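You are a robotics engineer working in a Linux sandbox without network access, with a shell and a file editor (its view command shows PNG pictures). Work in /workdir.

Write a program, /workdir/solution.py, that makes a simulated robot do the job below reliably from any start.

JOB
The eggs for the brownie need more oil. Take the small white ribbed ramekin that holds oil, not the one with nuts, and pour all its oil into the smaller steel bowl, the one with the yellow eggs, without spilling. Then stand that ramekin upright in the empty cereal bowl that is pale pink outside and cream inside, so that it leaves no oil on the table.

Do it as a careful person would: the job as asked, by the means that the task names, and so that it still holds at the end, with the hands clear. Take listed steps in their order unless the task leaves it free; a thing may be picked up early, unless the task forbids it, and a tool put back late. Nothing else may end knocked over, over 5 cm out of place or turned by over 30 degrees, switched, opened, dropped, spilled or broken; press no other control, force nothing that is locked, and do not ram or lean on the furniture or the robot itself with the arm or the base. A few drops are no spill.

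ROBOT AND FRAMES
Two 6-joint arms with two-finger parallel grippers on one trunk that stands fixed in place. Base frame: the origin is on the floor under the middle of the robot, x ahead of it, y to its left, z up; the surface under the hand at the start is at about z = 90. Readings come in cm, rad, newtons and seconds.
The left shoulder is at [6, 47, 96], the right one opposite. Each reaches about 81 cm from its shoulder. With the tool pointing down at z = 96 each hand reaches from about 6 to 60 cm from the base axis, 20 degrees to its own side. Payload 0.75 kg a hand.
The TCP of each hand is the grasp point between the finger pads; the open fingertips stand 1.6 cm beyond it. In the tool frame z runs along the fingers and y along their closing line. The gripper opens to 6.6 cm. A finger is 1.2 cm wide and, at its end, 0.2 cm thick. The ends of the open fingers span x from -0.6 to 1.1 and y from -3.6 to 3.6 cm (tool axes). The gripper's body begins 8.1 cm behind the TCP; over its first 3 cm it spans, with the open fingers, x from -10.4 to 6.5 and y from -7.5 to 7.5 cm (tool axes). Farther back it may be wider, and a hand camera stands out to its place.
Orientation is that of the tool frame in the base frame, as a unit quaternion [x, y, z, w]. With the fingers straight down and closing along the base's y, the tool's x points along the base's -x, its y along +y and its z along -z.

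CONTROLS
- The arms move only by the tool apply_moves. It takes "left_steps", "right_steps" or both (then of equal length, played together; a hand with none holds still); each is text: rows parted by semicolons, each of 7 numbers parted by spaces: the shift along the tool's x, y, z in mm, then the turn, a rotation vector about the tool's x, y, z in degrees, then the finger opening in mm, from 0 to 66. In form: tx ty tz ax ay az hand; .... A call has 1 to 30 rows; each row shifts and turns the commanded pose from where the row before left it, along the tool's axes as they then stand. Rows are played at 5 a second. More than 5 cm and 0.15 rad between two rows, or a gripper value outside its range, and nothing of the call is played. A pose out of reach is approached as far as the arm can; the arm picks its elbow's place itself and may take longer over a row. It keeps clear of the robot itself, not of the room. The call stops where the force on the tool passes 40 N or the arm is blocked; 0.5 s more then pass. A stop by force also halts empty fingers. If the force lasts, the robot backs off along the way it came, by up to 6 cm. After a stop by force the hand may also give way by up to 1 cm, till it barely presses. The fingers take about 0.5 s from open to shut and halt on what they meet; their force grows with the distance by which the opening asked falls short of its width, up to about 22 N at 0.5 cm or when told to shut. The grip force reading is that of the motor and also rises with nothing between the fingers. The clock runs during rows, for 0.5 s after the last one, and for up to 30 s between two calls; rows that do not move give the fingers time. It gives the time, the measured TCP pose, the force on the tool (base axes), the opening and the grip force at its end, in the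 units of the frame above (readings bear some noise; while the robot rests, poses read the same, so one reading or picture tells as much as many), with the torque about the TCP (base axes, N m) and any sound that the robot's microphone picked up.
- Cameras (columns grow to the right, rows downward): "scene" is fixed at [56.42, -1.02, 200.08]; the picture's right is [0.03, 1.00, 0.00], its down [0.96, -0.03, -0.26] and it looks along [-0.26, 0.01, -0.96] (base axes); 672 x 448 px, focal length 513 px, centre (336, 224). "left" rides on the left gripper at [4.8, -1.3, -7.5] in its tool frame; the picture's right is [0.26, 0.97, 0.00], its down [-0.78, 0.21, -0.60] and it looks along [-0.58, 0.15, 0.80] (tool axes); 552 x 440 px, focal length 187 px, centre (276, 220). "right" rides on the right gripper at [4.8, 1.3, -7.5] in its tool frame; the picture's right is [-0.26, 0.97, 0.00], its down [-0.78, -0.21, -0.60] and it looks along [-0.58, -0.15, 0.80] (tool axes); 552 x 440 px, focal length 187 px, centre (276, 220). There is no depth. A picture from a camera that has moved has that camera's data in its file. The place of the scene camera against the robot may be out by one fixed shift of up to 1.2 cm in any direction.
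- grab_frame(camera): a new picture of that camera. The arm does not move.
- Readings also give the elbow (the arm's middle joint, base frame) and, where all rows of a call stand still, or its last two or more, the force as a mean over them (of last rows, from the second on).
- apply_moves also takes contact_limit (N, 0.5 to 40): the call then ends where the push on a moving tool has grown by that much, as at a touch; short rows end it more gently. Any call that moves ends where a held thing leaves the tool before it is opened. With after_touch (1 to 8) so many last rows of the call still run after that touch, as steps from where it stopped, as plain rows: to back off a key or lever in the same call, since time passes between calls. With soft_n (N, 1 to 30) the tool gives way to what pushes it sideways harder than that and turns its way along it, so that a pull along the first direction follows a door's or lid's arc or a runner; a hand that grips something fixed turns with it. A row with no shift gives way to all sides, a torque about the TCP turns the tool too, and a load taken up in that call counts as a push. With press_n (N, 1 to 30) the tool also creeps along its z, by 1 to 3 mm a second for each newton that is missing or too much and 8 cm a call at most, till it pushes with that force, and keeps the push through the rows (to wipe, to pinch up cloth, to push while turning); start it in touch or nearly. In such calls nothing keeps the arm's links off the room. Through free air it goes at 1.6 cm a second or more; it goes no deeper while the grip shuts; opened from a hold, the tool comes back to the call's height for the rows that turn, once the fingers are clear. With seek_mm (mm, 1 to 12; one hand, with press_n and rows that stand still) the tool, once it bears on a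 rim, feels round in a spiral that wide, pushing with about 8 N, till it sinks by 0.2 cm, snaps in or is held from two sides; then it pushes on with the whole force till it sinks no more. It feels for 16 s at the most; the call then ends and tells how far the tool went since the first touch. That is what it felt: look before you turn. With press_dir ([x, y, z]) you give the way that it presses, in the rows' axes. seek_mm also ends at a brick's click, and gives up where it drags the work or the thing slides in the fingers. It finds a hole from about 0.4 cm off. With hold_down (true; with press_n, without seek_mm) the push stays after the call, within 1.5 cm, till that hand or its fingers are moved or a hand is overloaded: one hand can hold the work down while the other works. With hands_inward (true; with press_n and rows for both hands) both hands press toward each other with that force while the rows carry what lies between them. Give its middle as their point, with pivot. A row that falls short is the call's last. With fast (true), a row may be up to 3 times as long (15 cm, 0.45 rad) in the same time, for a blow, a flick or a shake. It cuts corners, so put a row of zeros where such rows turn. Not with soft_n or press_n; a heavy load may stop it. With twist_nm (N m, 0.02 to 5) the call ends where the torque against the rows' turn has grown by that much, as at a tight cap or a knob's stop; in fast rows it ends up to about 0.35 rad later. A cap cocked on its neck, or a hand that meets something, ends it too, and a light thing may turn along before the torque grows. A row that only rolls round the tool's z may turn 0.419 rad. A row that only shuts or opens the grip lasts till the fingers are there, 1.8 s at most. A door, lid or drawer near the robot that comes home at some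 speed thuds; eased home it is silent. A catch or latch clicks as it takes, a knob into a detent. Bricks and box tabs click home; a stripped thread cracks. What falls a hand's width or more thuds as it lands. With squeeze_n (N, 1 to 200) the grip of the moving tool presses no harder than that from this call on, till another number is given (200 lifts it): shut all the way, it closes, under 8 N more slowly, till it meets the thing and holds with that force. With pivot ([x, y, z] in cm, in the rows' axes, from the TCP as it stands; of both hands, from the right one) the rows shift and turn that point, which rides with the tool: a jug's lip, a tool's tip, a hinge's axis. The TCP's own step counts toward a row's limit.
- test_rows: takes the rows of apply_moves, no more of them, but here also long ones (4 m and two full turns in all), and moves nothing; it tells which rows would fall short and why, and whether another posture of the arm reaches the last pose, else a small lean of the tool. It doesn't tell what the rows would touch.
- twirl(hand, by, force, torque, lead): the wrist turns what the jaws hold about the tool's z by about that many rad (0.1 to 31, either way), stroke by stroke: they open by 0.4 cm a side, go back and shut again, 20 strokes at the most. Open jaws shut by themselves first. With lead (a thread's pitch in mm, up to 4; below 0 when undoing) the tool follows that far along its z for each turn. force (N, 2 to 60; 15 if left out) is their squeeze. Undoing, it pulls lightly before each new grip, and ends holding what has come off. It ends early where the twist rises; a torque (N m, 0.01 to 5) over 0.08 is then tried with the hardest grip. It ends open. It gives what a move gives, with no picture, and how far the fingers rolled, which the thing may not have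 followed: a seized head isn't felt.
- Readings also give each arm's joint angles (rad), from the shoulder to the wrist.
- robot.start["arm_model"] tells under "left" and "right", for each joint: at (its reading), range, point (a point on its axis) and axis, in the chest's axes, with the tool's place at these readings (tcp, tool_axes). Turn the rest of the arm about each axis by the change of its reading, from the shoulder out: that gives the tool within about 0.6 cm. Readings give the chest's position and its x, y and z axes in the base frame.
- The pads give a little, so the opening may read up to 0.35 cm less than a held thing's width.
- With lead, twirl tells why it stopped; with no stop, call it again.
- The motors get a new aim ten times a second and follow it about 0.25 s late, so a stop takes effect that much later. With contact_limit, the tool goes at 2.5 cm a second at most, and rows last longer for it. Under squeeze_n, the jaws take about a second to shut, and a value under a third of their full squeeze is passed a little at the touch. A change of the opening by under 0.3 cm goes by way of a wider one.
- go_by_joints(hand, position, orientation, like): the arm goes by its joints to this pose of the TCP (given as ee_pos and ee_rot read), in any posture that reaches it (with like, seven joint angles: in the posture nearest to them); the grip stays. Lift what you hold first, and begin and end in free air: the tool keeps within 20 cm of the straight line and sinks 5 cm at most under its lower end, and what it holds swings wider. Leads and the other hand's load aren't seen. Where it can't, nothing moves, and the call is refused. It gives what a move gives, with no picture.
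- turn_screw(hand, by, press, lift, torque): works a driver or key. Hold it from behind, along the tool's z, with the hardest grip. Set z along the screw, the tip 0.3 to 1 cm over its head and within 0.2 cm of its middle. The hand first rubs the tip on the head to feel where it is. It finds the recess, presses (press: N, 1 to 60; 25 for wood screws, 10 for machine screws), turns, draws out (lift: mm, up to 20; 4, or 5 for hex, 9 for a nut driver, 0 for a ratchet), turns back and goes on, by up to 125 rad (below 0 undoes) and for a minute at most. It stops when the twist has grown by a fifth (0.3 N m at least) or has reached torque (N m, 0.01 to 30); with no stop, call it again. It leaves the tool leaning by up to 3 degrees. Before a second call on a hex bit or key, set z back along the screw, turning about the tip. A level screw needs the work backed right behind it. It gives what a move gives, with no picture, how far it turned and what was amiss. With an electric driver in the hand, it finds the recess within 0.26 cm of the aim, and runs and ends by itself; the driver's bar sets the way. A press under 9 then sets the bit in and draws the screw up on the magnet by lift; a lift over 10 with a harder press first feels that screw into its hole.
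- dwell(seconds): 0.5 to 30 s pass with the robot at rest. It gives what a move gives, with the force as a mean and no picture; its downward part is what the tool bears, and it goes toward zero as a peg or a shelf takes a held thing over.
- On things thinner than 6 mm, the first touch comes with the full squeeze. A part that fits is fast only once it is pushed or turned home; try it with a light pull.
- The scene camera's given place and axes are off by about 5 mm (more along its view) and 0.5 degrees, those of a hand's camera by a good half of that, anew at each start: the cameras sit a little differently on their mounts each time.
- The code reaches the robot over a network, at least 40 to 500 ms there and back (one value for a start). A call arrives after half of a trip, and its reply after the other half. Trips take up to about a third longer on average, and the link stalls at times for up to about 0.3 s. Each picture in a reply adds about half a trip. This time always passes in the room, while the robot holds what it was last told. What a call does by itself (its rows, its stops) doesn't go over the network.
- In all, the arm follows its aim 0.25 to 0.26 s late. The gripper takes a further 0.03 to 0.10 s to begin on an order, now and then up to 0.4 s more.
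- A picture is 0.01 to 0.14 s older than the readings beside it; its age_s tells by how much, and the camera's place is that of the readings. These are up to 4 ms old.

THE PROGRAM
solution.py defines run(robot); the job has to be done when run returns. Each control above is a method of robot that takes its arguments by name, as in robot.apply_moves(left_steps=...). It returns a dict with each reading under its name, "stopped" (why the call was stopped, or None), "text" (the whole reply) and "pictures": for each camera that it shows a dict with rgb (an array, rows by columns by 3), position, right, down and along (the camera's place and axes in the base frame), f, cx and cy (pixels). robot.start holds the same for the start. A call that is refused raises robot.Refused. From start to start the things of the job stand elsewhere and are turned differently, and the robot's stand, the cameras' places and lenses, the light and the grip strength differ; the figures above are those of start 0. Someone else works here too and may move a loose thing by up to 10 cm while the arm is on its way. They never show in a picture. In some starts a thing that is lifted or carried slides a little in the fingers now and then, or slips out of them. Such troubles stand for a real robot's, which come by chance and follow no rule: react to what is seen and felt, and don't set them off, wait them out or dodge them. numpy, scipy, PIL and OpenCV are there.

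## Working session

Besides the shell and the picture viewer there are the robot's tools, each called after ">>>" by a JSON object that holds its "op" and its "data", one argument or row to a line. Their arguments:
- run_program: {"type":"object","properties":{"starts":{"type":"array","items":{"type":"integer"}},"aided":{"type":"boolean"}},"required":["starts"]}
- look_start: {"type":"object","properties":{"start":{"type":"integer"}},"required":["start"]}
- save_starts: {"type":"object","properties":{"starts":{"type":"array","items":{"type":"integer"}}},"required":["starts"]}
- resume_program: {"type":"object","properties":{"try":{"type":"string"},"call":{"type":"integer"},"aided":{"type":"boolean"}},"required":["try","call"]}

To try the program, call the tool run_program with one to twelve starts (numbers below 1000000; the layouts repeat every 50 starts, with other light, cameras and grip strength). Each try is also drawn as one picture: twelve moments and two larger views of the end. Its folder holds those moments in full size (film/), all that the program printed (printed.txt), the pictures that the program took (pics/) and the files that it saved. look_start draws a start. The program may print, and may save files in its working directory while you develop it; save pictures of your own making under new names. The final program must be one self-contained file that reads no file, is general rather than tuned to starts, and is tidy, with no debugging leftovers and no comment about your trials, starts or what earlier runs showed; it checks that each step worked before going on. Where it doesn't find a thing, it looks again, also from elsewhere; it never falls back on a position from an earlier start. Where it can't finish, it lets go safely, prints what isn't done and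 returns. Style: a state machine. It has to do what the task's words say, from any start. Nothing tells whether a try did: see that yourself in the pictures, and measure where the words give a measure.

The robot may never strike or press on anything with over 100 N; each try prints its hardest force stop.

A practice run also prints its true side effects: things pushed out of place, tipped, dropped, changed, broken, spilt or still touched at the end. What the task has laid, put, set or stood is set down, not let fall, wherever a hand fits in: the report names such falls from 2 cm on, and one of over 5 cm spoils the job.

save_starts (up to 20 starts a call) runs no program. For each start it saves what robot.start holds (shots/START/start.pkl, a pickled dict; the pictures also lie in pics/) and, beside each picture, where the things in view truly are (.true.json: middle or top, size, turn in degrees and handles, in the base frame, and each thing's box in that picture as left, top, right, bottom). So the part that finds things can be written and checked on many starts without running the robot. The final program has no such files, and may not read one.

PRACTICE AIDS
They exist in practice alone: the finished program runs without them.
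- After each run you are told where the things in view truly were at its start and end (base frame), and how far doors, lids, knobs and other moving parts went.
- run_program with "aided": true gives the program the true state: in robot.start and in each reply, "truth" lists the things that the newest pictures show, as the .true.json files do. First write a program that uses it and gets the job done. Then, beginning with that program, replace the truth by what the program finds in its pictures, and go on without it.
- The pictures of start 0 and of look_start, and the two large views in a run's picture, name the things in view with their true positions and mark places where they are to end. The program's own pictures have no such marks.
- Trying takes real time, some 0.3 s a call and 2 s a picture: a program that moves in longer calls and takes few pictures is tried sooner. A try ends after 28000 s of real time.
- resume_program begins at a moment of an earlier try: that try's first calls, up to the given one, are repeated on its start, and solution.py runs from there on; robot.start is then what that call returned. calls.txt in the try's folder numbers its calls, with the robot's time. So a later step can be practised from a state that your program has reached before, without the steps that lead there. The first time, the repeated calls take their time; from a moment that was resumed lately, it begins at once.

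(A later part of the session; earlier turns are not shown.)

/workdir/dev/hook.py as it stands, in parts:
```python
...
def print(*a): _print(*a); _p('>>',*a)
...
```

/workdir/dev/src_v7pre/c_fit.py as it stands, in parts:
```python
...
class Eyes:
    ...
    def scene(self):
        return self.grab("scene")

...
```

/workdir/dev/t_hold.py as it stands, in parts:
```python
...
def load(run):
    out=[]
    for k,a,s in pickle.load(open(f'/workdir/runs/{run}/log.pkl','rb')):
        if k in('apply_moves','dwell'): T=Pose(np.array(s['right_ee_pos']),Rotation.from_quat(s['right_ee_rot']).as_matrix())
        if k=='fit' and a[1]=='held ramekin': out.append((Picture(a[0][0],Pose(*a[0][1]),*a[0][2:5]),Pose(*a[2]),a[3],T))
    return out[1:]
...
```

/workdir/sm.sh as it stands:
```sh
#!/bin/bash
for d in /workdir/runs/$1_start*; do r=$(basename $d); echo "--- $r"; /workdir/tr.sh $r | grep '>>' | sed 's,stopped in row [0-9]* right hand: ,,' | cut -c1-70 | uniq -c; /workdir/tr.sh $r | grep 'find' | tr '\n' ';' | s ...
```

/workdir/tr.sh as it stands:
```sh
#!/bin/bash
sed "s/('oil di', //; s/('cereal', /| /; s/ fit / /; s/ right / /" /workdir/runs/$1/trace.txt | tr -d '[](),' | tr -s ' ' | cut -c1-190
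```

```bash
cd /workdir && cat src/d_arm.py
```

```text
# ---------------------------------------------------------------- moving an arm

class Arm:
    """Follows tool paths, leading each soft joint by as much as friction holds it back.

    With the arm nearly straight, shoulder and elbow are never driven opposite ways, as the
    friction of both would then add up and read as a collision.
    """

    SHOULDER, ELBOW, WRIST = 1, 2, 4
    STRAIGHT_ELBOW, BENT_ELBOW = 0.75, 0.95
    # The lead (rad) that each joint needs to turn backward and forward, and what a load adds.
    LEADS = np.array([[-0.003, -0.034, -0.009, -0.005, -0.011, -0.004],
                      [0.003, 0.0, 0.009, 0.005, 0.0, 0.004]])
    LOAD = np.array([[0.0, -0.016, -0.006, 0.0, -0.003, 0.0],
                     [0.0, -0.004, -0.002, 0.0, -0.003, 0.0]])

    def __init__(self, robot, side):
        self.robot, self.side = robot, side
        model = robot.start["arm_model"][side]
        chest = np.array(robot.start["chest position"])
        self.used = [i for i, axis in enumerate(model["axis"]) if any(axis)]
        self.zero = np.array(model["at"])[self.used]
        self.pivots = np.array(model["point"])[self.used] + chest
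        self.axes = unit(np.array(model["axis"])[self.used])
        self.tool = Pose(np.array(model["tcp"]) + chest,
                         Rotation.from_matrix(np.array(model["tool_axes"]).T).as_matrix())
        self.shoulder, elbow, wrist = self.pivots[[self.SHOULDER, self.ELBOW, self.WRIST]]
        self.hand_length = np.linalg.norm(self.tool.p - wrist)
        self.span = np.linalg.norm(elbow - self.shoulder) + np.linalg.norm(wrist - elbow)
        self.easy_stretch = self.span - 3.0
        self.leads, self.loaded = self.LEADS.copy(), False
        self.read(robot.start)
        self.command = self.pose
        self.opening = min(self.width, 6.6)

    def read(self, reply):
        self.pose = Pose(np.array(reply[f"{self.side}_ee_pos"]),
                         Rotation.from_quat(reply[f"{self.side}_ee_rot"]).as_matrix())
        self.joints = np.array(reply[f"{self.side}_joint angles"])[self.used]
        self.width = reply[f"{self.side}_gripper_width"]

    def forward(self, joints):
        """The tool's pose and its Jacobian, with turns weighted by the hand's length."""
        link, axes, pivots = Pose(np.zeros(3), np.eye(3)), [], []
        turns = Rotation.from_rotvec(self.axes * (joints - self.zero)[:, None]).as_matrix()
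        for R, axis, pivot in zip(turns, self.axes, self.pivots):
            axes.append(link.R @ axis)
            pivots.append(link.p + link.R @ pivot)
            link = link @ Pose(pivot - R @ pivot, R)
        tool, axes = link @ self.tool, np.array(axes)
        return tool, np.hstack([np.cross(axes, tool.p - pivots), self.hand_length * axes]).T

    def solve(self, pose, joints):
        for _ in range(40):
            tool, jacobian = self.forward(joints)
            error = np.r_[pose.p - tool.p, self.hand_length * tool.R @ tool.step_to(pose)[1]]
            if np.linalg.norm(error) < 0.002:
                break
            step = np.linalg.solve(jacobian.T @ jacobian + 0.3 * np.eye(6), jacobian.T @ error)
            joints = joints + step * min(1.0, 0.2 / np.abs(step).max())
        if np.linalg.norm(error) > 0.1:
            raise Setback("a pose is out of reach")
        return joints

    def wrist_offset(self, pose):
        return pose.p - self.hand_length * pose.axis - self.shoulder

    def stretch(self, pose):
        return np.linalg.norm(self.wrist_offset(pose))

    def wrist_bend(self, pose):
        """The angle between the forearm and the fingers."""
        offset, stretch = self.wrist_offset(pose), self.stretch(pose)
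        droop = np.degrees(np.arccos(min(stretch / self.span, 1.0)))
        return angle_between(turn(unit(np.cross(UP, offset)), droop) @ unit(offset), pose.axis)

    def at_stretch(self, pose, stretch):
        """The pose slid level toward or from the shoulder till the wrist is that far from it."""
        offset = self.wrist_offset(pose)
        level = offset * [1, 1, 0]
        return pose.shifted(unit(level) * np.sqrt(stretch ** 2 - offset[2] ** 2) - level)

    def raised(self, pose, z):
        """The pose lifted to at least that height, and drawn in where that would strain the arm."""
        high = pose.shifted(max(z - pose.p[2], 0.0) * UP)
        limit = max(self.stretch(pose), self.span - 4.0)
        return self.at_stretch(high, min(self.stretch(high), limit))

    def leaned(self, pose):
        """The pose leaned about the fingers' closing line, as far as it takes to reach it well."""
        poses = [Pose(pose.p, pose.R @ turn([0, 1, 0], -lean)) for lean in np.arange(0, 20, 0.25)]
        return min(poses, key=lambda leaned: max(self.stretch(leaned), self.easy_stretch))

    def bearing(self, point):
        return azimuth(point - self.shoulder)

    def play(self, aims):
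        """Send one row for each aim of the tool."""
        rows, command = [], self.command
        for aim in aims:
            shift, spin = command.step_to(aim)
            share = 1.0 / max(1.0, np.linalg.norm(shift) / 4.9, np.linalg.norm(spin) / 0.147)
            row = (*10 * share * shift, *np.degrees(share * spin), 10 * self.opening)
            rows.append(" ".join(f"{value:.3f}" for value in row))
            command = command.toward(aim, share)
        reply = self.robot.apply_moves(**{f"{self.side}_steps": "; ".join(rows)})
        self.command = command
        self.read(reply)
        if reply["stopped"] or "out of reach" in reply["text"]:
            self.command = self.pose
            raise Setback(reply["stopped"] or "a move fell short")
        self.check_load()

    def wait(self, seconds):
        self.read(self.robot.dwell(seconds=seconds))
        self.check_load()

    def pinches(self):
        return 0.15 < self.width < 1.5

    def check_load(self):
        if self.loaded and not self.pinches():
            raise Setback("the fingers have lost what they held")

    def move(self, *poses, speed=12.0, spin=30.0, learn=True):
        """Pass through the poses at up to that many cm and degrees a second, easing in and out."""
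        path, times, last = [self.joints], [0.0], self.pose
        for pose in poses:
            length, angle = (np.linalg.norm(part) for part in last.step_to(pose))
            count = int(max(length / 1.5, angle / 0.08)) + 1
            seconds = max(length / speed, np.degrees(angle) / spin, 1e-3)
            for i in range(1, count + 1):
                path.append(self.solve(last.toward(pose, i / count), path[-1]))
                times.append(times[-1] + seconds / count)
            last = pose
        path = np.array(path)
        bounds = np.linspace(0, times[-1], int(times[-1] / 4.8) + 2)
        for begin, end in zip(bounds, bounds[1:]):
            count = int(np.ceil(5 * (end - begin))) + 3
            pace = np.minimum(np.minimum(np.arange(1, count + 1), np.arange(count, 0, -1)), 4)
            moments = begin + (end - begin) * np.r_[0, np.cumsum(pace)] / pace.sum()
            piece = np.array([np.interp(moments, times, joint) for joint in path.T]).T
            self.track(piece, learn and end == bounds[-1])

    def track(self, path, learn):
        """Follow a path of joint angles, and learn the leads from where the joints come to rest."""
        steps = np.diff(path, axis=0)
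        ways = np.sign(steps) * (np.abs(steps) > 0.03 * np.abs(steps).max(axis=1, keepdims=True))
        straight = np.ix_(path[1:, self.ELBOW] < self.STRAIGHT_ELBOW, [self.SHOULDER, self.ELBOW])
        ways[straight] = np.sign(steps[straight].sum(axis=1, keepdims=True))
        leads = self.leads + self.loaded * self.LOAD
        aims = path[1:] + leads.mean(axis=0) + ways * np.diff(leads, axis=0) / 2
        self.play([self.forward(joints)[0] for joints in (*aims, aims[-1])])
        if not learn or self.joints[self.ELBOW] < self.STRAIGHT_ELBOW:
            return
        for row, way in enumerate((-1, 1)):
            excess = np.clip(aims[-1] - self.joints - leads[row], -0.02, 0.02)
            turned = np.all(ways[-3:] == way, axis=0) & (way * (self.joints - path[0]) > 0.006)
            self.leads[row] += 0.7 * excess * (turned | (way * excess > 0))

    def miss(self, pose):
        return np.linalg.norm(self.pose.p - pose.p)

    def settle(self, pose, tolerance):
        """Go to the pose, and make up for what the readings show to be left."""
        for _ in range(3):
            self.move(pose, speed=4.0)
            if self.miss(pose) < tolerance:
                return

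    def folding(self, pose, least_bend):
        """The legs of a way up out of a low, stretched pose: shoulder first, elbow second."""
        joints = self.solve(pose, self.joints)
        if joints[self.ELBOW] > least_bend or pose.p[2] > self.shoulder[2] + 20.0:
            return
        missing = self.BENT_ELBOW - joints[self.ELBOW]
        for shoulder, elbow in ((-0.55, -0.18), (0.0, 1.18)):
            sweep = joints + np.outer(np.linspace(0, missing, 13), [0, shoulder, elbow, 0, 0, 0])
            yield [Pose(tool.p + self.hand_length * (pose.axis - tool.axis), pose.R)
                   for tool, _ in map(self.forward, sweep)]
            joints = sweep[-1]

    def bend(self):
        for leg in self.folding(self.pose, self.BENT_ELBOW - 0.04):
            self.move(*leg[1:], speed=8.0)

    def reach(self, goal, z, speed):
        """Go to the goal at that height at least, and unfold the arm toward it if it lies far."""
        legs = [leg[::-1] for leg in self.folding(goal, self.STRAIGHT_ELBOW)][::-1]
        entry = legs[0][0] if legs else goal
        self.move(self.raised(entry, z), entry, speed=speed)
        for leg in legs:
            self.move(*leg[1:], speed=speed)

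    def grip(self, opening, steps=1):
        """Set the opening. Only the width at the end counts, not what is brushed on the way."""
        for width in np.linspace(self.opening, opening, steps + 1)[1:]:
            self.opening = width
            with suppress(Setback):
                self.play([self.command] * 2)

    def park(self):
        """Go to this arm's own side, high over the table and out of the scene camera's way."""
        home = Pose(self.shoulder + [24.0, 0.0, 22.0], FINGERS_DOWN)
        if self.miss(home) > 6.0:
            self.move(home, speed=15.0, learn=False)
```

>>> {"op": "run_program", "data": {
  "starts": [21,71,22,72,18,29],
  "aided": true
}}

```text
start 21: the program ran to its end; ended at 164 s after 78 calls; force stops 0; side effects: none; picture: runs/022_start21/film.png
truly, at the start (base frame, cm): oil dish middle [31.3, 18.7, 92.3], turned -90.0 degrees; small mixing bowl middle [48.2, 18.9, 95.0], turned 90.0 degrees; pink bowl top [58.4, -2.8, 90.7], turned -81.0 degrees; silicone spatula middle [41.5, -39.5, 90.6], turned -178.0 degrees; whisk middle [42.5, -49.0, 92.7], turned 168.0 degrees; fork middle [51.7, 17.1, 95.6], turned 170.0 degrees; cake tin middle [41.5, -23.5, 93.7], turned 90.0 degrees; wooden spoon middle [59.5, -44.5, 90.8], turned 93.0 degrees; serving tray middle [51.9, 32.2, 91.5], turned 90.0 degrees; large mixing bowl middle [52.2, 43.4, 96.1], turned 90.0 degrees; large hanging ring middle [63.2, 33.3, 99.2], turned to 33.0 degrees (shut 8.0, open 100.0)
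truly, at the end (base frame, cm): oil dish middle [58.6, -2.5, 94.0], turned -96.0 degrees; small mixing bowl middle [48.2, 18.9, 95.0], turned 90.0 degrees; pink bowl top [58.7, -2.6, 90.7], turned -79.0 degrees; silicone spatula middle [41.5, -39.5, 90.6], turned -178.0 degrees; whisk middle [42.5, -49.0, 92.7], turned 168.0 degrees; large mixing bowl middle [52.2, 43.4, 96.1], turned 90.0 degrees; fork middle [57.2, 49.3, 97.9], turned -110.0 degrees; cake tin middle [41.5, -23.5, 93.7], turned 90.0 degrees; serving tray middle [51.9, 32.2, 91.5], turned 90.0 degrees; large hanging ring middle [63.2, 33.4, 99.1], turned to 35.8 degrees (shut 8.0, open 100.0); wooden spoon middle [59.5, -44.5, 90.8], turned 93.0 degrees; hazelnut dish middle [42.0, 79.5, 92.3], turned 90.0 degrees; fork middle [51.6, 17.1, 95.6], turned 170.0 degrees
truly, parts that move: large hanging ring turns from 8 (shut) to 100 (open) degrees: 33 at the start, 33 to 35.8 on the way, 35.8 at the end

start 71: the program ran to its end; ended at 207 s after 90 calls; force stops 1, the hardest at 40 N; side effects: none; picture: runs/022_start71/film.png
truly, at the start (base frame, cm): oil dish middle [31.3, 18.7, 92.3], turned -90.0 degrees; small mixing bowl middle [48.2, 18.9, 95.0], turned 90.0 degrees; pink bowl top [58.4, -2.8, 90.7], turned -81.0 degrees; silicone spatula middle [41.5, -39.5, 90.6], turned -178.0 degrees; whisk middle [42.5, -49.0, 92.7], turned 168.0 degrees; fork middle [51.7, 17.1, 95.6], turned 170.0 degrees; cake tin middle [41.5, -23.5, 93.7], turned 90.0 degrees; wooden spoon middle [59.5, -44.5, 90.8], turned 93.0 degrees; serving tray middle [51.9, 32.2, 91.5], turned 90.0 degrees; large mixing bowl middle [52.2, 43.4, 96.1], turned 90.0 degrees
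truly, at the end (base frame, cm): oil dish middle [58.3, -2.6, 94.1], turned -92.0 degrees; small mixing bowl middle [48.2, 18.9, 95.0], turned 90.0 degrees; pink bowl top [58.3, -2.6, 90.7], turned -78.0 degrees; silicone spatula middle [41.5, -39.5, 90.6], turned -178.0 degrees; whisk middle [42.5, -49.0, 92.7], turned 168.0 degrees; large mixing bowl middle [52.2, 43.4, 96.1], turned 90.0 degrees; fork middle [57.2, 49.3, 97.9], turned -110.0 degrees; cake tin middle [41.5, -23.5, 93.7], turned 90.0 degrees; serving tray middle [51.9, 32.2, 91.5], turned 90.0 degrees; wooden spoon middle [59.5, -44.5, 90.8], turned 93.0 degrees; hazelnut dish middle [42.0, 79.5, 92.3], turned 90.0 degrees; fork middle [51.6, 17.1, 95.6], turned 170.0 degrees
truly, parts that move: small hanging ring turns from 8 (shut) to 100 (open) degrees: 90 at the start, 90 to 90 on the way, 90 at the end; large hanging ring turns from 8 (shut) to 100 (open) degrees: 34.1 at the start, 34.1 to 34.2 on the way, 34.2 at the end
pour: stopped in row 3 (right hand): the force on the tool passed its limit at 40 N (the readings are from after the stop); the commanded pose is now the measured one

start 22: the program ran to its end; ended at 124 s after 54 calls; force stops 0; side effects: none; picture: runs/022_start22/film.png
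truly, at the start (base frame, cm): oil dish middle [37.2, 6.0, 92.3], turned 90.0 degrees; small mixing bowl middle [53.2, 13.9, 95.0], turned 90.0 degrees; pink bowl top [45.5, -8.9, 90.7], turned 180.0 degrees; silicone spatula middle [46.5, -44.5, 90.6], turned -178.0 degrees; whisk middle [47.5, -54.0, 92.7], turned 168.0 degrees; cake tin middle [46.5, -28.5, 93.7], turned 90.0 degrees; fork middle [56.7, 12.1, 95.6], turned 170.0 degrees; cereal bowl middle [45.5, -8.9, 93.1], turned 180.0 degrees; wooden spoon middle [64.5, -49.5, 90.8], turned 93.0 degrees
truly, at the end (base frame, cm): oil dish middle [45.5, -9.0, 94.1], turned 81.0 degrees; small mixing bowl middle [53.2, 13.9, 95.0], turned 90.0 degrees; pink bowl top [45.5, -8.9, 90.7], turned 180.0 degrees; silicone spatula middle [46.5, -44.5, 90.6], turned -178.0 degrees; whisk middle [47.5, -54.0, 92.7], turned 168.0 degrees; cake tin middle [46.5, -28.5, 93.7], turned 90.0 degrees; large mixing bowl middle [57.2, 38.4, 96.1], turned 90.0 degrees; fork middle [62.3, 44.3, 98.0], turned -110.0 degrees; hazelnut dish middle [47.0, 74.5, 92.3], turned 90.0 degrees; serving tray middle [56.9, 27.2, 91.5], turned 90.0 degrees; wooden spoon middle [64.5, -49.5, 90.8], turned 93.0 degrees; cocoa tin middle [39.0, 85.0, 96.3], turned 75.0 degrees
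truly, parts that move: large hanging ring turns from 8 (shut) to 100 (open) degrees: 33 at the start, 33 to 34.7 on the way, 34.7 at the end; small hanging ring turns from 8 (shut) to 100 (open) degrees: 90 at the start, 90 to 90 on the way, 90 at the end

start 72: the program ran to its end; ended at 132 s after 50 calls; force stops 0; side effects: none; picture: runs/022_start72/film.png
truly, at the start (base frame, cm): oil dish middle [37.2, 6.0, 92.3], turned 90.0 degrees; small mixing bowl middle [53.2, 13.9, 95.0], turned 90.0 degrees; pink bowl top [45.5, -8.9, 90.7], turned 180.0 degrees; silicone spatula middle [46.5, -44.5, 90.6], turned -178.0 degrees; whisk middle [47.5, -54.0, 92.7], turned 168.0 degrees; cake tin middle [46.5, -28.5, 93.7], turned 90.0 degrees; fork middle [56.7, 12.1, 95.6], turned 170.0 degrees; cereal bowl middle [45.5, -8.9, 93.1], turned 180.0 degrees; wooden spoon middle [64.5, -49.5, 90.8], turned 93.0 degrees
truly, at the end (base frame, cm): oil dish middle [45.5, -8.9, 94.0], turned 68.0 degrees; small mixing bowl middle [53.2, 13.9, 95.0], turned 90.0 degrees; pink bowl top [45.4, -9.0, 90.7], turned 179.0 degrees; silicone spatula middle [46.5, -44.5, 90.6], turned -178.0 degrees; whisk middle [47.5, -54.0, 92.7], turned 168.0 degrees; cake tin middle [46.5, -28.5, 93.7], turned 90.0 degrees; large mixing bowl middle [57.2, 38.4, 96.1], turned 90.0 degrees; fork middle [62.3, 44.3, 98.0], turned -110.0 degrees; hazelnut dish middle [47.0, 74.5, 92.3], turned 90.0 degrees; serving tray middle [56.9, 27.2, 91.5], turned 90.0 degrees; wooden spoon middle [64.5, -49.5, 90.8], turned 93.0 degrees; cocoa tin middle [39.0, 85.0, 96.3], turned 75.0 degrees
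truly, parts that move: large hanging ring turns from 8 (shut) to 100 (open) degrees: 33 at the start, 33 to 34.7 on the way, 34.7 at the end; small hanging ring turns from 8 (shut) to 100 (open) degrees: 90 at the start, 90 to 90 on the way, 90 at the end; split ring turns from -70 (shut) to 70 (open) degrees: 0 at the start, 0 to 0 on the way, 0 at the end

start 18: the program ran to its end; ended at 132 s after 50 calls; force stops 0; side effects: none; picture: runs/022_start18/film.png
truly, at the start (base frame, cm): oil dish middle [30.7, 10.5, 92.3], turned -5.0 degrees; small mixing bowl middle [48.2, 13.9, 95.0], turned 90.0 degrees; pink bowl top [40.3, -6.8, 90.7], turned -176.0 degrees; silicone spatula middle [41.5, -44.5, 90.6], turned -178.0 degrees; whisk middle [42.5, -54.0, 92.7], turned 168.0 degrees; large mixing bowl middle [52.2, 38.4, 96.1], turned 90.0 degrees; cake tin middle [41.5, -28.5, 93.7], turned 90.0 degrees; fork middle [57.3, 44.4, 98.0], turned -111.0 degrees; small hanging ring middle [40.3, 20.1, 96.5], turned to 90.0 degrees (shut 8.0, open 100.0); hazelnut dish middle [42.0, 74.5, 92.3], turned 90.0 degrees; wooden spoon middle [59.5, -49.5, 90.8], turned 93.0 degrees; serving tray middle [51.9, 27.2, 91.5], turned 90.0 degrees; lid middle [34.0, 85.0, 102.0], turned 75.0 degrees; large hanging ring middle [63.2, 28.3, 99.2], turned to 33.0 degrees (shut 8.0, open 100.0); cocoa tin middle [34.0, 85.0, 96.3], turned 75.0 degrees
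truly, at the end (base frame, cm): oil dish middle [40.8, -7.3, 94.0], turned -16.0 degrees; small mixing bowl middle [48.2, 13.9, 95.0], turned 90.0 degrees; pink bowl top [40.5, -7.1, 90.7], turned -175.0 degrees; silicone spatula middle [41.5, -44.5, 90.6], turned -178.0 degrees; large mixing bowl middle [52.2, 38.4, 96.1], turned 90.0 degrees; whisk middle [42.5, -54.0, 92.7], turned 168.0 degrees; fork middle [57.3, 44.3, 98.0], turned -110.0 degrees; cake tin middle [41.5, -28.5, 93.7], turned 90.0 degrees; small hanging ring middle [40.3, 20.1, 96.5], turned to 90.0 degrees (shut 8.0, open 100.0); hazelnut dish middle [42.0, 74.5, 92.3], turned 90.0 degrees; serving tray middle [51.9, 27.2, 91.5], turned 90.0 degrees; lid middle [34.0, 85.0, 102.0], turned 75.0 degrees; wooden spoon middle [59.5, -49.5, 90.8], turned 93.0 degrees; large hanging ring middle [63.2, 28.4, 99.2], turned to 34.9 degrees (shut 8.0, open 100.0); cocoa tin middle [34.0, 85.0, 96.3], turned 75.0 degrees
truly, parts that move: small hanging ring turns from 8 (shut) to 100 (open) degrees: 90 at the start, 90 to 90 on the way, 90 at the end; large hanging ring turns from 8 (shut) to 100 (open) degrees: 33 at the start, 33 to 34.9 on the way, 34.9 at the end

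start 29: the program ran to its end; ended at 108 s after 48 calls; force stops 0; side effects: none; picture: runs/022_start29/film.png
truly, at the start (base frame, cm): oil dish middle [30.4, -25.0, 92.3], turned 0.0 degrees; small mixing bowl middle [48.2, -11.1, 95.0], turned 90.0 degrees; pink bowl top [54.9, -32.1, 90.7], turned -91.0 degrees; lid middle [34.0, 60.0, 102.0], turned 75.0 degrees; cocoa tin middle [34.0, 60.0, 96.3], turned 75.0 degrees; lid middle [35.0, 72.0, 106.7], turned 90.0 degrees; hazelnut dish middle [42.0, 49.5, 92.3], turned 90.0 degrees; sugar jar middle [35.0, 72.0, 98.2], turned 90.0 degrees; cake tin middle [41.5, -53.5, 93.7], turned 90.0 degrees; cereal bowl middle [54.9, -32.1, 93.1], turned -91.0 degrees; fork middle [51.7, -12.9, 95.6], turned 170.0 degrees; spoon middle [46.5, 70.0, 90.9], turned 98.0 degrees; vegetable oil bottle middle [34.0, 85.0, 103.6], turned 110.0 degrees; fork middle [57.3, 19.4, 98.0], turned -111.0 degrees
truly, at the end (base frame, cm): oil dish middle [54.8, -32.0, 94.0], turned -12.0 degrees; small mixing bowl middle [48.2, -11.1, 95.0], turned 90.0 degrees; pink bowl top [54.9, -32.1, 90.7], turned -91.0 degrees; lid middle [34.0, 60.0, 102.0], turned 75.0 degrees; cocoa tin middle [34.0, 60.0, 96.3], turned 75.0 degrees; lid middle [35.0, 72.0, 106.7], turned 90.0 degrees; cake tin middle [41.5, -53.5, 93.7], turned 90.0 degrees; hazelnut dish middle [42.0, 49.5, 92.3], turned 90.0 degrees; sugar jar middle [35.0, 72.0, 98.2], turned 90.0 degrees; silicone spatula middle [41.5, -69.5, 90.6], turned -178.0 degrees; cereal bowl middle [54.9, -32.1, 93.1], turned -91.0 degrees; spoon middle [46.5, 70.0, 90.9], turned 98.0 degrees; vegetable oil bottle middle [34.0, 85.0, 103.6], turned 110.0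 degrees; fork middle [57.3, 19.3, 98.0], turned -110.0 degrees; whisk middle [42.5, -79.0, 92.7], turned 168.0 degrees
truly, parts that move: small hanging ring turns from 8 (shut) to 100 (open) degrees: 90 at the start, 90 to 90 on the way, 90 at the end; large hanging ring turns from 8 (shut) to 100 (open) degrees: 33 at the start, 33 to 34.6 on the way, 34.6 at the end; split ring turns from -70 (shut) to 70 (open) degrees: 0 at the start, 0 to 0 on the way, 0 at the end
```

```bash
cd /workdir && cp -r src dev/src_v7 && ./sm.sh 022; ./tr.sh 022_start71 | cut -c1-150 | sed -n '/== carry/,$p' | head -120
```

```text
--- 022_start18
 full 30. 9.6; cere 39.6 -7.4; egg 47.4 13.2; full 30. 9.6; full 30. 9.6; egg 47.4 13.2; cere 39.6 -7.4;
 fing.85 full.57 full.59 held.70 held.67 held.66 held.68 held.71 held.67 cere.66 held.61 cere.63 empt.67
hold 0.03 4.15 -0.6 -1.9 -3. ;hold 0.06 3.99 -0.62 -4.3 -1.7;
 pic 44 40.9 -7.2 94.3 1 | 40.6 -7.0 93.3 5; pic 46 40.9 -7.3 94.1 8 | 40.5 -7.1 93.1 0; pic 48 40.8 -7.3 94.0 7 | 40.5 -7.1 93.1 0;
--- 022_start21
 cere 58.4 -2.4; full 31. 19.; egg 48.2 19.4; full 31.2 19. ; full 30.8 19. ; egg 48.4 19.4; cere 58.6 -2.2;
 fing.88 full.66 full.67 held.63 held.61 held.57 held.68 held.73 held.58 cere.63 held.56 cere.66 empt.70 held.57 empt.76
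hold 0.21 4.02 -0.55 10.2 -2.3;hold 0.19 4.12 -0.43 9. -2.1;
 pic 49 58.8 -2.1 94.2 11 | 58.5 -2.7 93.1 1; pic 51 58.8 -2.2 94.1 13 | 58.6 -2.7 93.1 0; pic 53 58.8 -2.2 94.1 13 | 58.6 -2.7 93.1 0; pic 66 58.8 -2.8 96.2 4 | 58.9 -2.7 93.1 0; pic 70 58.6 -2.7 94.1 1 | 58.8 -2.6 93.1 2; pic 72 58.6 -2.7 94.1 2 | 58.7 -2.6 93.1 0; pic 74 58.6 -2.5 94.0 4 | 58.7 -2.6 93.1 0;
--- 022_start22
 cere 45.6 -8.4; egg 53.6 14.4; full 37.6 6.4; full 37.6 6.4; full 37.4 6.2; egg 53.6 14.6; cere 45.8 -8.4;
 fing.84 full.63 full.59 held.57 held.60 held.57 held.57 held.58 held.68 cere.68 held.66 cere.67 empt.67
hold 0.25 4.01 -0.61 11.5 -2.2;hold 0.1 4.15 -0.68 1.6 -2.5;
 pic 48 45.5 -9.0 94.1 1 | 45.5 -8.9 93.1 0; pic 50 45.5 -9.0 94.1 2 | 45.5 -8.9 93.1 0; pic 52 45.5 -9.0 94.1 2 | 45.5 -8.9 93.1 0;
--- 022_start29
 egg 49.2 -11.2; cere 55.8 -32.4; full 31.4 -25.2; full 31.4 -24.6; full 31.6 -24.2; egg 49.2 -11.2; cere 55.8 -32.4;
 fing.88 full.54 full.54 full.53 full.56 held.64 held.69 held.67 held.68 held.54 held.54 held.54 held.68 cere.63 held.65 cere.63 empt.56
hold 0.1 4.04 -0.82 -2.8 -0.5;hold -0.27 4.05 -0.6 -6.3 4.6;
 pic 42 54.9 -32.0 94.1 2 | 54.9 -32.1 93.1 0; pic 44 54.8 -32.0 94.0 2 | 54.9 -32.1 93.1 0; pic 46 54.8 -32.0 94.0 2 | 54.9 -32.1 93.1 0;
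--- 022_start71
      1 >> pour: the force on the tool passed its limit at 40 N the readings a
 egg 49.2 18.6; cere 59. -3.2; full 32.2 18.4; full 32.4 18.4; full 32. 18.2; egg 49.2 18.6; egg 49.2 18.6; cere 59.2 -3.2;
 fing.81 full.63 full.60 held.63 held.57 held.51 held.51 held.51 held.50 held.50 held.50 held.58 held.63 held.69 held.62 cere.63 held.59 cere.67 empt.77 held.54 held.54 held.52 empt.70
hold 0.18 3.97 -0.43 12.3 -2.4;hold -0.97 4.78 0.31 13.7 -7. ;
 pic 61 58.8 -2.7 94.3 10 | 58.4 -2.8 93.1 0; pic 63 58.7 -2.5 94.0 9 | 58.4 -2.8 93.1 0; pic 65 58.7 -2.5 94.0 8 | 58.4 -2.8 93.1 0; pic 77 58.6 -2.8 96.3 6 | 58.5 -2.7 93.1 0; pic 82 58.3 -2.7 94.1 1 | 58.5 -2.7 93.1 0; pic 84 58.3 -2.6 94.1 1 | 58.3 -2.7 93.1 0; pic 86 58.3 -2.6 94.1 1 | 58.3 -2.6 93.1 0;
--- 022_start72
 egg 52.6 13.8; cere 45.4 -9. ; full 36.8 5.6; full 36.8 5.6; full None; egg 52.8 13.8; cere 45.4 -9.2;
 fing.78 full.60 full.63 held.50 held.50 held.50 held.61 held.58 held.56 held.61 held.58 cere.65 held.57 cere.67 empt.77
hold 0.3 4. -0.85 10.3 -4.1;hold 0.38 4. -0.89 9. -2.5;
 pic 44 45.7 -9.1 94.3 1 | 45.5 -8.9 93.1 0; pic 46 45.6 -9.0 94.1 3 | 45.4 -8.9 93.1 0; pic 48 45.5 -8.9 94.0 3 | 45.4 -9.0 93.1 0;
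== carry
 pic 27 29.4 15.2 104.6 5 | 58.4 -2.8 93.1 0
 held 29.38 15.13 107.11 d -0.01 0.01 -0.02 ax 2. -5.5 sc 0.57 hold 0.18 3.97 -0.43 12.3 -2.4
 mv 28 r t 54.0 34.6 11.4 107.6 err -0.01 0.11 0.29 F -6. -12. -11. w 0.74 el 0.93 lead -43 -2 2 0
 mv 29 r t 57.3 32.7 7.2 121.3 err -0.47 -0.11 0.65 F -0. -3. -12. w 0.74 el 0.48 lead -43 -2 2 0
 mv 30 r t 61.0 36.1 14.7 107.9 err -0.35 0.28 -0.7 F -13. -29. -11. w 0.74 el 0.54 lead -43 -2 2 0
 pic 31 scene 39.3 12.8 105.1 2 | 58.4 -2.8 93.1 0
 find egg 49.2 18.6
== pour
 mv 32 r t 64.2 37.2 17.3 109.7 err -0.02 0.09 -0.74 F 3. 6. 4. w 0.74 el 0.56 lead -43 -2 2 0
 pic 33 40.2 15.8 105.8 19 | 58.4 -2.8 93.1 0
 held 40.97 15.77 107.49 d 0.5 0.49 -0.65 ax 15.2 -13.4 sc 0.51 hold -0.4 4.37 -0.01 16.8 -5.1
 held 40.97 15.77 107.49 d 0.5 0.49 -0.65 ax 15.2 -13.4 sc 0.51 hold -0.39 4.37 -0.01 16.8 -5.1
 held 40.97 15.77 107.49 d 0.5 0.49 -0.65 ax 15.2 -13.4 sc 0.51 hold -0.39 4.37 -0.01 16.8 -5.1
!! 34 't: 68.8' 'stops so far: 1 the hardest at 40 N' 'stopped in row 3 right hand: the force on the tool passed its limit at 40 N the readings are fr
 mv 34 r t 68.8 43.7 17.6 112.3 err -6.59 -0.31 -4.01 F 8. 11. 6. w 0.74 el 0.60 lead -43 -2 2 0
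>> pour: stopped in row 3 right hand: the force on the tool passed its limit at 40 N the readings are from after the stop; the commanded pose is now t
== recover
== carry
 pic 35 40.2 15.8 105.1 19 | 58.4 -2.8 93.1 0
 held 40.89 15.78 106.79 d -0.05 0.04 0.04 ax 16. -13.7 sc 0.50 hold -0.41 4.29 -0.03 16.7 -5.3
 held 40.89 15.78 106.79 d -0.05 0.05 0.04 ax 16. -13.7 sc 0.50 hold -0.41 4.29 -0.03 16.7 -5.3
 held 40.89 15.78 106.79 d -0.05 0.05 0.04 ax 16. -13.7 sc 0.50 hold -0.41 4.29 -0.03 16.7 -5.2
 mv 36 r t 75.7 34.2 11.9 120. err -0.27 -0.39 1.69 F 1. 0. -11. w 0.64 el 0.55 lead -43 -2 2 0
 mv 37 r t 79.0 35.6 14.5 108.1 err -0.08 -0.04 1.33 F 12. 21. 5. w 0.64 el 0.94 lead -43 -2 2 5
 mv 38 r t 81.2 34.6 12.9 108.1 err -0.31 0.09 1.44 F 4. 9. 1. w 0.64 el 0.94 lead -43 -2 2 10
 mv 39 r t 84.7 32.9 9. 121.7 err -0.52 -0.78 2.12 F -1. -2. -12. w 0.64 el 0.48 lead -43 -2 2 10
 mv 40 r t 88.6 36. 16.2 108.3 err -0.11 -0.11 0.87 F -9. -20. -7. w 0.64 el 0.51 lead -43 -2 2 10
 pic 41 scene 39.8 14.3 107.2 9 | 58.4 -2.8 93.1 0
 find egg 49.2 18.6
== pour
 mv 42 r t 91.8 36.8 17.5 110.2 err 0.06 -0.08 0.75 F 2. 7. 4. w 0.63 el 0.47 lead -43 -2 2 10
 pic 43 40.1 16.3 107.8 21 | 58.4 -2.8 93.1 0
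 held 40.27 15.48 110.11 d -0.37 -0.47 0.47 ax 7.1 -20.2 sc 0.58 hold 0.07 4.05 -0.33 8.4 -2.6
 mv 45 r t 101.8 43.7 18.1 112.1 err 0.34 -0.2 0.58 F -4. -4. 1. w 0.54 el 0.52 lead -43 -2 2 10
 pic 46 44.6 19.8 108.5 81 | 58.4 -2.8 93.1 0
 held 45.54 17.92 108.76 d 0.03 0.17 -0.1 ax 29.4 -48.3 sc 0.63 hold -0.05 4.16 -0.14 3.8 -2. 
 mv 47 r t 109.1 49.4 15. 112.7 err 0.34 -0.28 0.89 F -5. -5. 2. w 0.47 el 0.53 lead -43 -2 2 10
== drain
 pic 49 47.7 17.8 111.0 119 | 58.4 -2.8 93.1 0
 held 48.05 16.03 109.76 d 0.06 -0.01 -0.1 ax 17.9 -46.7 sc 0.69 hold -0.13 4.22 -0.12 -1.7 -0.7
== level
 mv 50 r t 122.8 34.7 10. 108.2 err -0.31 -0.33 2.94 F -4. -8. -9. w 0.4 el 0.36 lead -43 -2 2 10
== aim
 pic 51 scene 38.3 8.1 108.7 8 | 58.4 -2.8 93.1 0
 find cere 59.2 -3.2
 mv 52 r t 127.3 27.9 -3.4 127.8 err -0.81 -1.5 2.52 F -1. 0. -9. w 0.4 el 0.29 lead -43 -2 2 10
 mv 53 r t 131.8 32.5 5.7 110.6 err -0.22 -0.12 0.73 F 9. 23. 9. w 0.39 el 0.95 lead -43 -2 2 9
 mv 54 r t 136.5 52.9 -2.9 105.2 err 0.06 -0.23 1.43 F -13. -10. -4. w 0.39 el 0.82 lead -43 10 8 9
 pic 55 56.8 -4.8 103.7 13 | 58.4 -2.8 93.1 0
 held 56.56 -5.31 106.01 d 0.08 0.13 -0.74 ax -4.9 -13. sc 0.62 hold -0.13 4.25 0.43 -7.8 -3.6
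 cere 58.25 -2.8 96.18 d 0.19 0.02 -0.16 ax 0.3 -0.1 sc 0.63
 mv 56 r t 141.3 54.4 -1. 103.1 err 0. -0.04 0.26 F 2. -1. 4. w 0.39 el 0.84 lead -43 15 5 9
 pic 57 58.5 -2.7 100.7 15 | 58.4 -2.8 93.1 0
 held 58.03 -3.2 102.95 d 0. 0.02 -0.02 ax -8.3 -13.6 sc 0.59 hold -0.14 4.24 0.45 -7.7 -3.7
 cere 58.22 -2.76 96.2 d -0.04 0.05 0.02 ax 0.2 -1.7 sc 0.67
== set_down
 mv 58 r t 145.9 54.7 -0.6 99.9 err -0.08 0.02 -0.01 F -13. -13. -4. w 0.39 el 0.84 lead -43 16 2 9
 mv 59 r t 148.0 54.7 -0.5 98.1 err 0. 0.13 0.07 F -12. -10. -1. w 0.39 el 0.83 lead -43 15 6 9
 mv 60 r t 150.3 54.7 -0.5 96.9 err 0.25 -0.35 0.21 F -19. -15. -3. w 0.39 el 0.84 lead -43 15 6 9
 pic 61 58.8 -2.7 94.3 10 | 58.4 -2.8 93.1 0
 pic 63 58.7 -2.5 94.0 9 | 58.4 -2.8 93.1 0
 mv 64 r t 156.3 54.8 -0.7 102.5 err 0.17 -0.5 0.38 F 3. 4. -7. w 0.81 el 0.84 lead -43 15 6 9
== verify
 pic 65 58.7 -2.5 94.0 8 | 58.4 -2.8 93.1 0
 empt 58.24 -2.72 96.37 d -0.3 0.29 -0.23 ax -6.3 -6.9 sc 0.77
== grasp lean 47
 mv 67 r t 161.8 54.7 -0.4 98.8 err -0.04 0.02 0.69 F 11. 8. 4. w 1.6 el 1.20 lead -43 15 6 14
 mv 68 r t 163.4 54.7 -0.4 98.8 err -0.12 -0.08 -0.13 F 4. 1. 6. w 1.6 el 1.22 lead -43 17 4 6
 mv 69 r t 165.9 55.1 -0. 95.9 err -0.06 -0.03 0.37 F -12. -10. 6. w 1.61 el 1.22 lead -43 17 4 6
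 mv 70 r t 167.5 55.1 -0. 95.6 err 0.04 0.06 0.67 F 0. -2. 7. w 1.61 el 1.22 lead -43 24 4 6
 mv 71 r t 169.2 55.1 -0. 95.6 err -0.1 0.11 0.42 F 3. 2. 9. w 1.61 el 1.22 lead -43 29 3 6
 mv 72 r t 170.8 55.1 -0. 95.6 err -0.15 0.12 0.15 F -16. -8. 6. w 1.64 el 1.22 lead -43 31 2 6
== straighten
 mv 76 r t 176.9 55. -0.2 99.7 err 0.18 -0.2 -1.25 F -20. -17. -6. w 0.76 el 0.99 lead -43 21 -2 6
 pic 77 58.6 -2.8 96.3 6 | 58.5 -2.7 93.1 0
 held 58.48 -2.87 98.69 d 0.06 0.17 -0.46 ax -0.9 -6.8 sc 0.54 hold 0.09 4.09 -0.43 6.1 -2.5
 held 58.48 -2.87 98.69 d 0.06 0.18 -0.46 ax -0.9 -6.8 sc 0.54 hold 0.09 4.09 -0.43 6.1 -2.5
 held 59.58 -2.33 97.52 d 1.16 0.72 -1.62 ax 7.2 -2.9 sc 0.52 hold -0.97 4.78 0.31 13.7 -7. 
== set_down
 mv 78 r t 182.2 54.9 -0.4 99. err 0.01 0.07 -0.34 F -20. -18. -6. w 0.75 el 0.86 lead -43 14 4 6
 mv 79 r t 184.1 54.9 -0.3 97.2 err -0.04 -0.13 2.1 F 22. 19. 2. w 0.75 el 0.91 lead -29 14 4 12
 mv 80 r t 186.2 54.9 -0.3 97.2 err 0.06 -0.08 -0.08 F -5. -4. 1. w 0.75 el 0.93 lead -29 16 4 5
 mv 81 r t 188.2 54.9 -0.3 96. err 0.01 0.07 0.15 F 8. 6. 6. w 0.75 el 0.95 lead -29 16 4 5
 pic 82 58.3 -2.7 94.1 1 | 58.5 -2.7 93.1 0
 pic 84 58.3 -2.6 94.1 1 | 58.3 -2.7 93.1 0
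 mv 85 r t 194.1 55. -0.3 101.7 err 0.03 -0.18 -0.22 F -2. -1. -9. w 1.21 el 0.83 lead -29 16 4 5
== verify
 pic 86 58.3 -2.6 94.1 1 | 58.3 -2.6 93.1 0
 empt 58.12 -2.57 96.43 d -0.14 0.07 -0.08 ax 1.2 -0.7 sc 0.70
== withdraw
 mv 87 r t 198.2 53.2 -2. 107. err -0.01 -0.35 -0.01 F 13. 12. -2. w 1.21 el 0.86 lead -17 16 -10 5
 mv 88 r t 200.1 52.2 -3.3 109.9 err 0.13 -0.3 -0.47 F -0. 1. -7. w 1.21 el 0.85 lead -20 16 -10 5
 mv 89 r t 202.1 52.5 -3. 106.8 err 0.17 -0.26 -0.58 F 16. 14. 7. w 1.21 el 0.96 lead -20 16 -10 -6
 mv 90 r t 207.0 30. -47. 118. err -0.44 -0.99 0.01 F 2. 1. -9. w 1.21 el 1.51 lead -20 16 -10 -6
```

View /workdir/runs/022_start71/film.png

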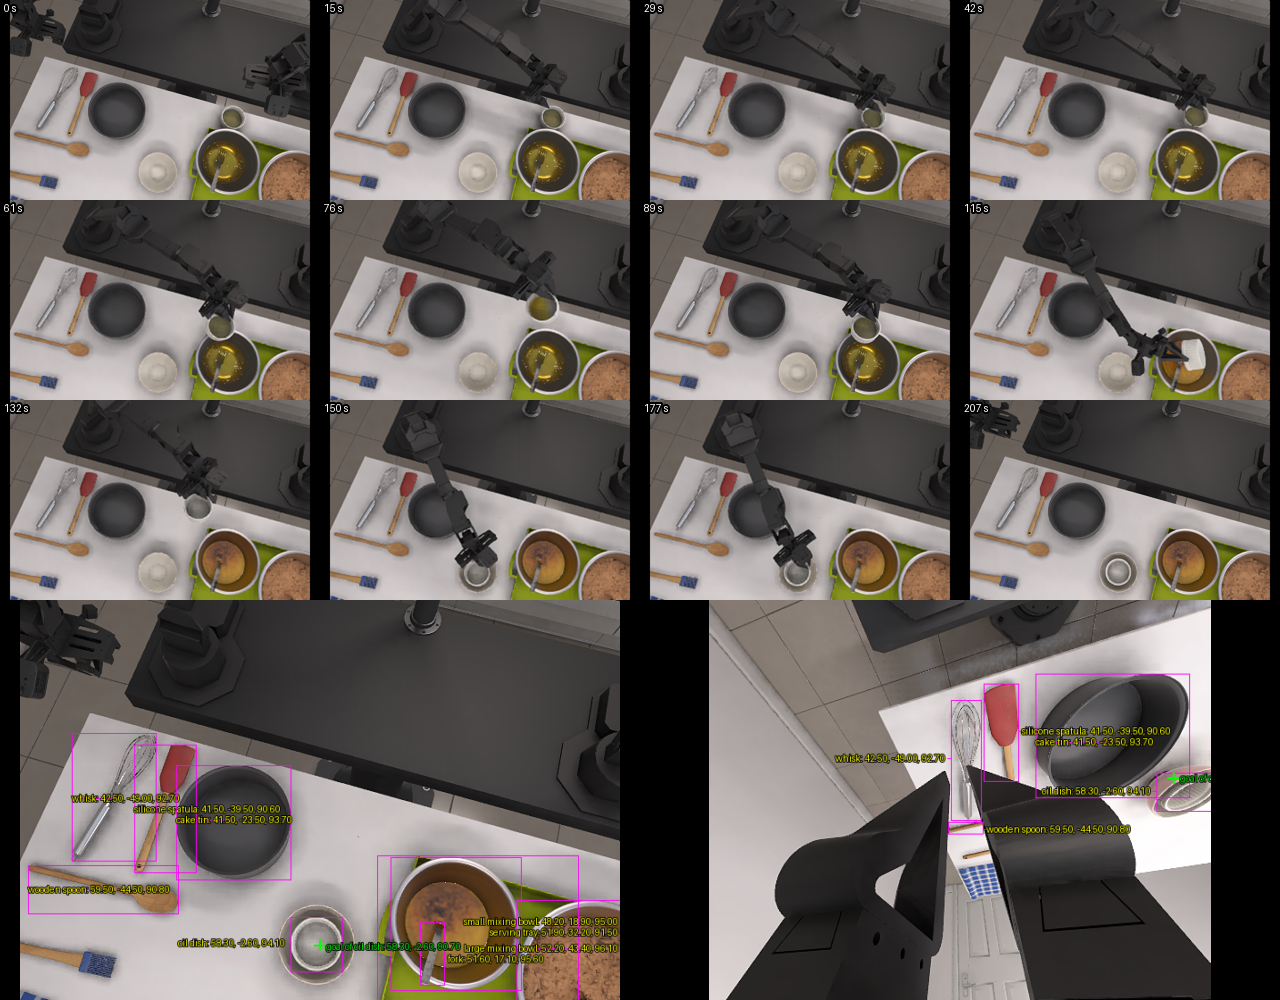

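```bash
cd /workdir && python3 - <<'E'
import json,glob,numpy as np
for s in range(30):
    fs=glob.glob(f'shots/{s}/pics/*scene.true.json')
    if not fs: print(s,'none'); continue
    t=json.load(open(fs[0]))
    if s==0: print(str(t)[:600])
    things=t if isinstance(t,list) else t.get('things',t)
    d={}
    for x in things:
        d[x['name']]=x.get('middle') or x.get('top')
    o,e,p=d.get('oil dish'),d.get('small mixing bowl'),d.get('pink bowl') or d.get('cereal bowl')
    f=lambda v,sh: np.hypot(v[0]-6,v[1]-sh) if v else -1
    print(s,o and o[:2],e and e[:2],p and p[:2],'R %.0f %.0f %.0f'%(f(o,-47),f(e,-47),f(p,-47)),'L %.0f %.0f %.0f'%(f(o,47),f(e,47),f(p,47)))
E
```

```text
{'time_s': 0.0, 'things': [{'name': 'oil dish', 'centre': [30.8, 9.0, 92.3], 'size': [9.0, 8.8, 4.6], 'yaw': -3.0, 'tilt': 0, 'foot_top_z': [90.0, 94.6], 'box': [361, 221, 404, 266]}, {'name': 'small mixing bowl', 'centre': [48.2, 13.9, 95.0], 'size': [21.9, 21.9, 9.2], 'yaw': 90.0, 'tilt': 0, 'foot_top_z': [90.4, 99.6], 'box': [358, 266, 472, 382]}, {'name': 'pink bowl', 'top': [51.8, -7.0, 90.7], 'size': [4.9, 4.9], 'yaw': 96.0}, {'name': 'silicone spatula', 'centre': [41.5, -44.5, 90.6], 'size': [26.6, 5.4, 1.3], 'yaw': -178.0, 'tilt': 0, 'foot_top_z': [90.0, 91.3], 'handles': [[46.4, -44.3
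0 None None [51.8, -7.0] R -1 -1 61 L -1 -1 71
1 None None [50.9, -13.2] R -1 -1 56 L -1 -1 75
2 None None [54.9, -16.0] R -1 -1 58 L -1 -1 80
3 None None [61.6, -12.5] R -1 -1 65 L -1 -1 81
4 None None [57.3, -12.4] R -1 -1 62 L -1 -1 78
5 None None [54.6, -14.5] R -1 -1 58 L -1 -1 78
6 None None [59.5, -16.5] R -1 -1 62 L -1 -1 83
7 None None [48.1, -18.1] R -1 -1 51 L -1 -1 78
8 None None [49.1, -14.4] R -1 -1 54 L -1 -1 75
9 None None [49.4, -19.0] R -1 -1 52 L -1 -1 79
10 None None [48.2, -12.0] R -1 -1 55 L -1 -1 73
11 None None [58.9, -13.4] R -1 -1 63 L -1 -1 80
12 None None [42.7, -8.4] R -1 -1 53 L -1 -1 66
13 None None [44.1, -13.3] R -1 -1 51 L -1 -1 71
14 None None [53.2, -13.4] R -1 -1 58 L -1 -1 77
15 None None [43.7, -13.9] R -1 -1 50 L -1 -1 72
16 None None [53.5, -11.7] R -1 -1 59 L -1 -1 76
17 None None [49.8, -14.5] R -1 -1 55 L -1 -1 76
18 None None [40.3, -6.8] R -1 -1 53 L -1 -1 64
19 None None [52.5, -13.0] R -1 -1 58 L -1 -1 76
20 none
21 none
22 none
23 none
24 none
25 none
26 none
27 none
28 none
29 none
```

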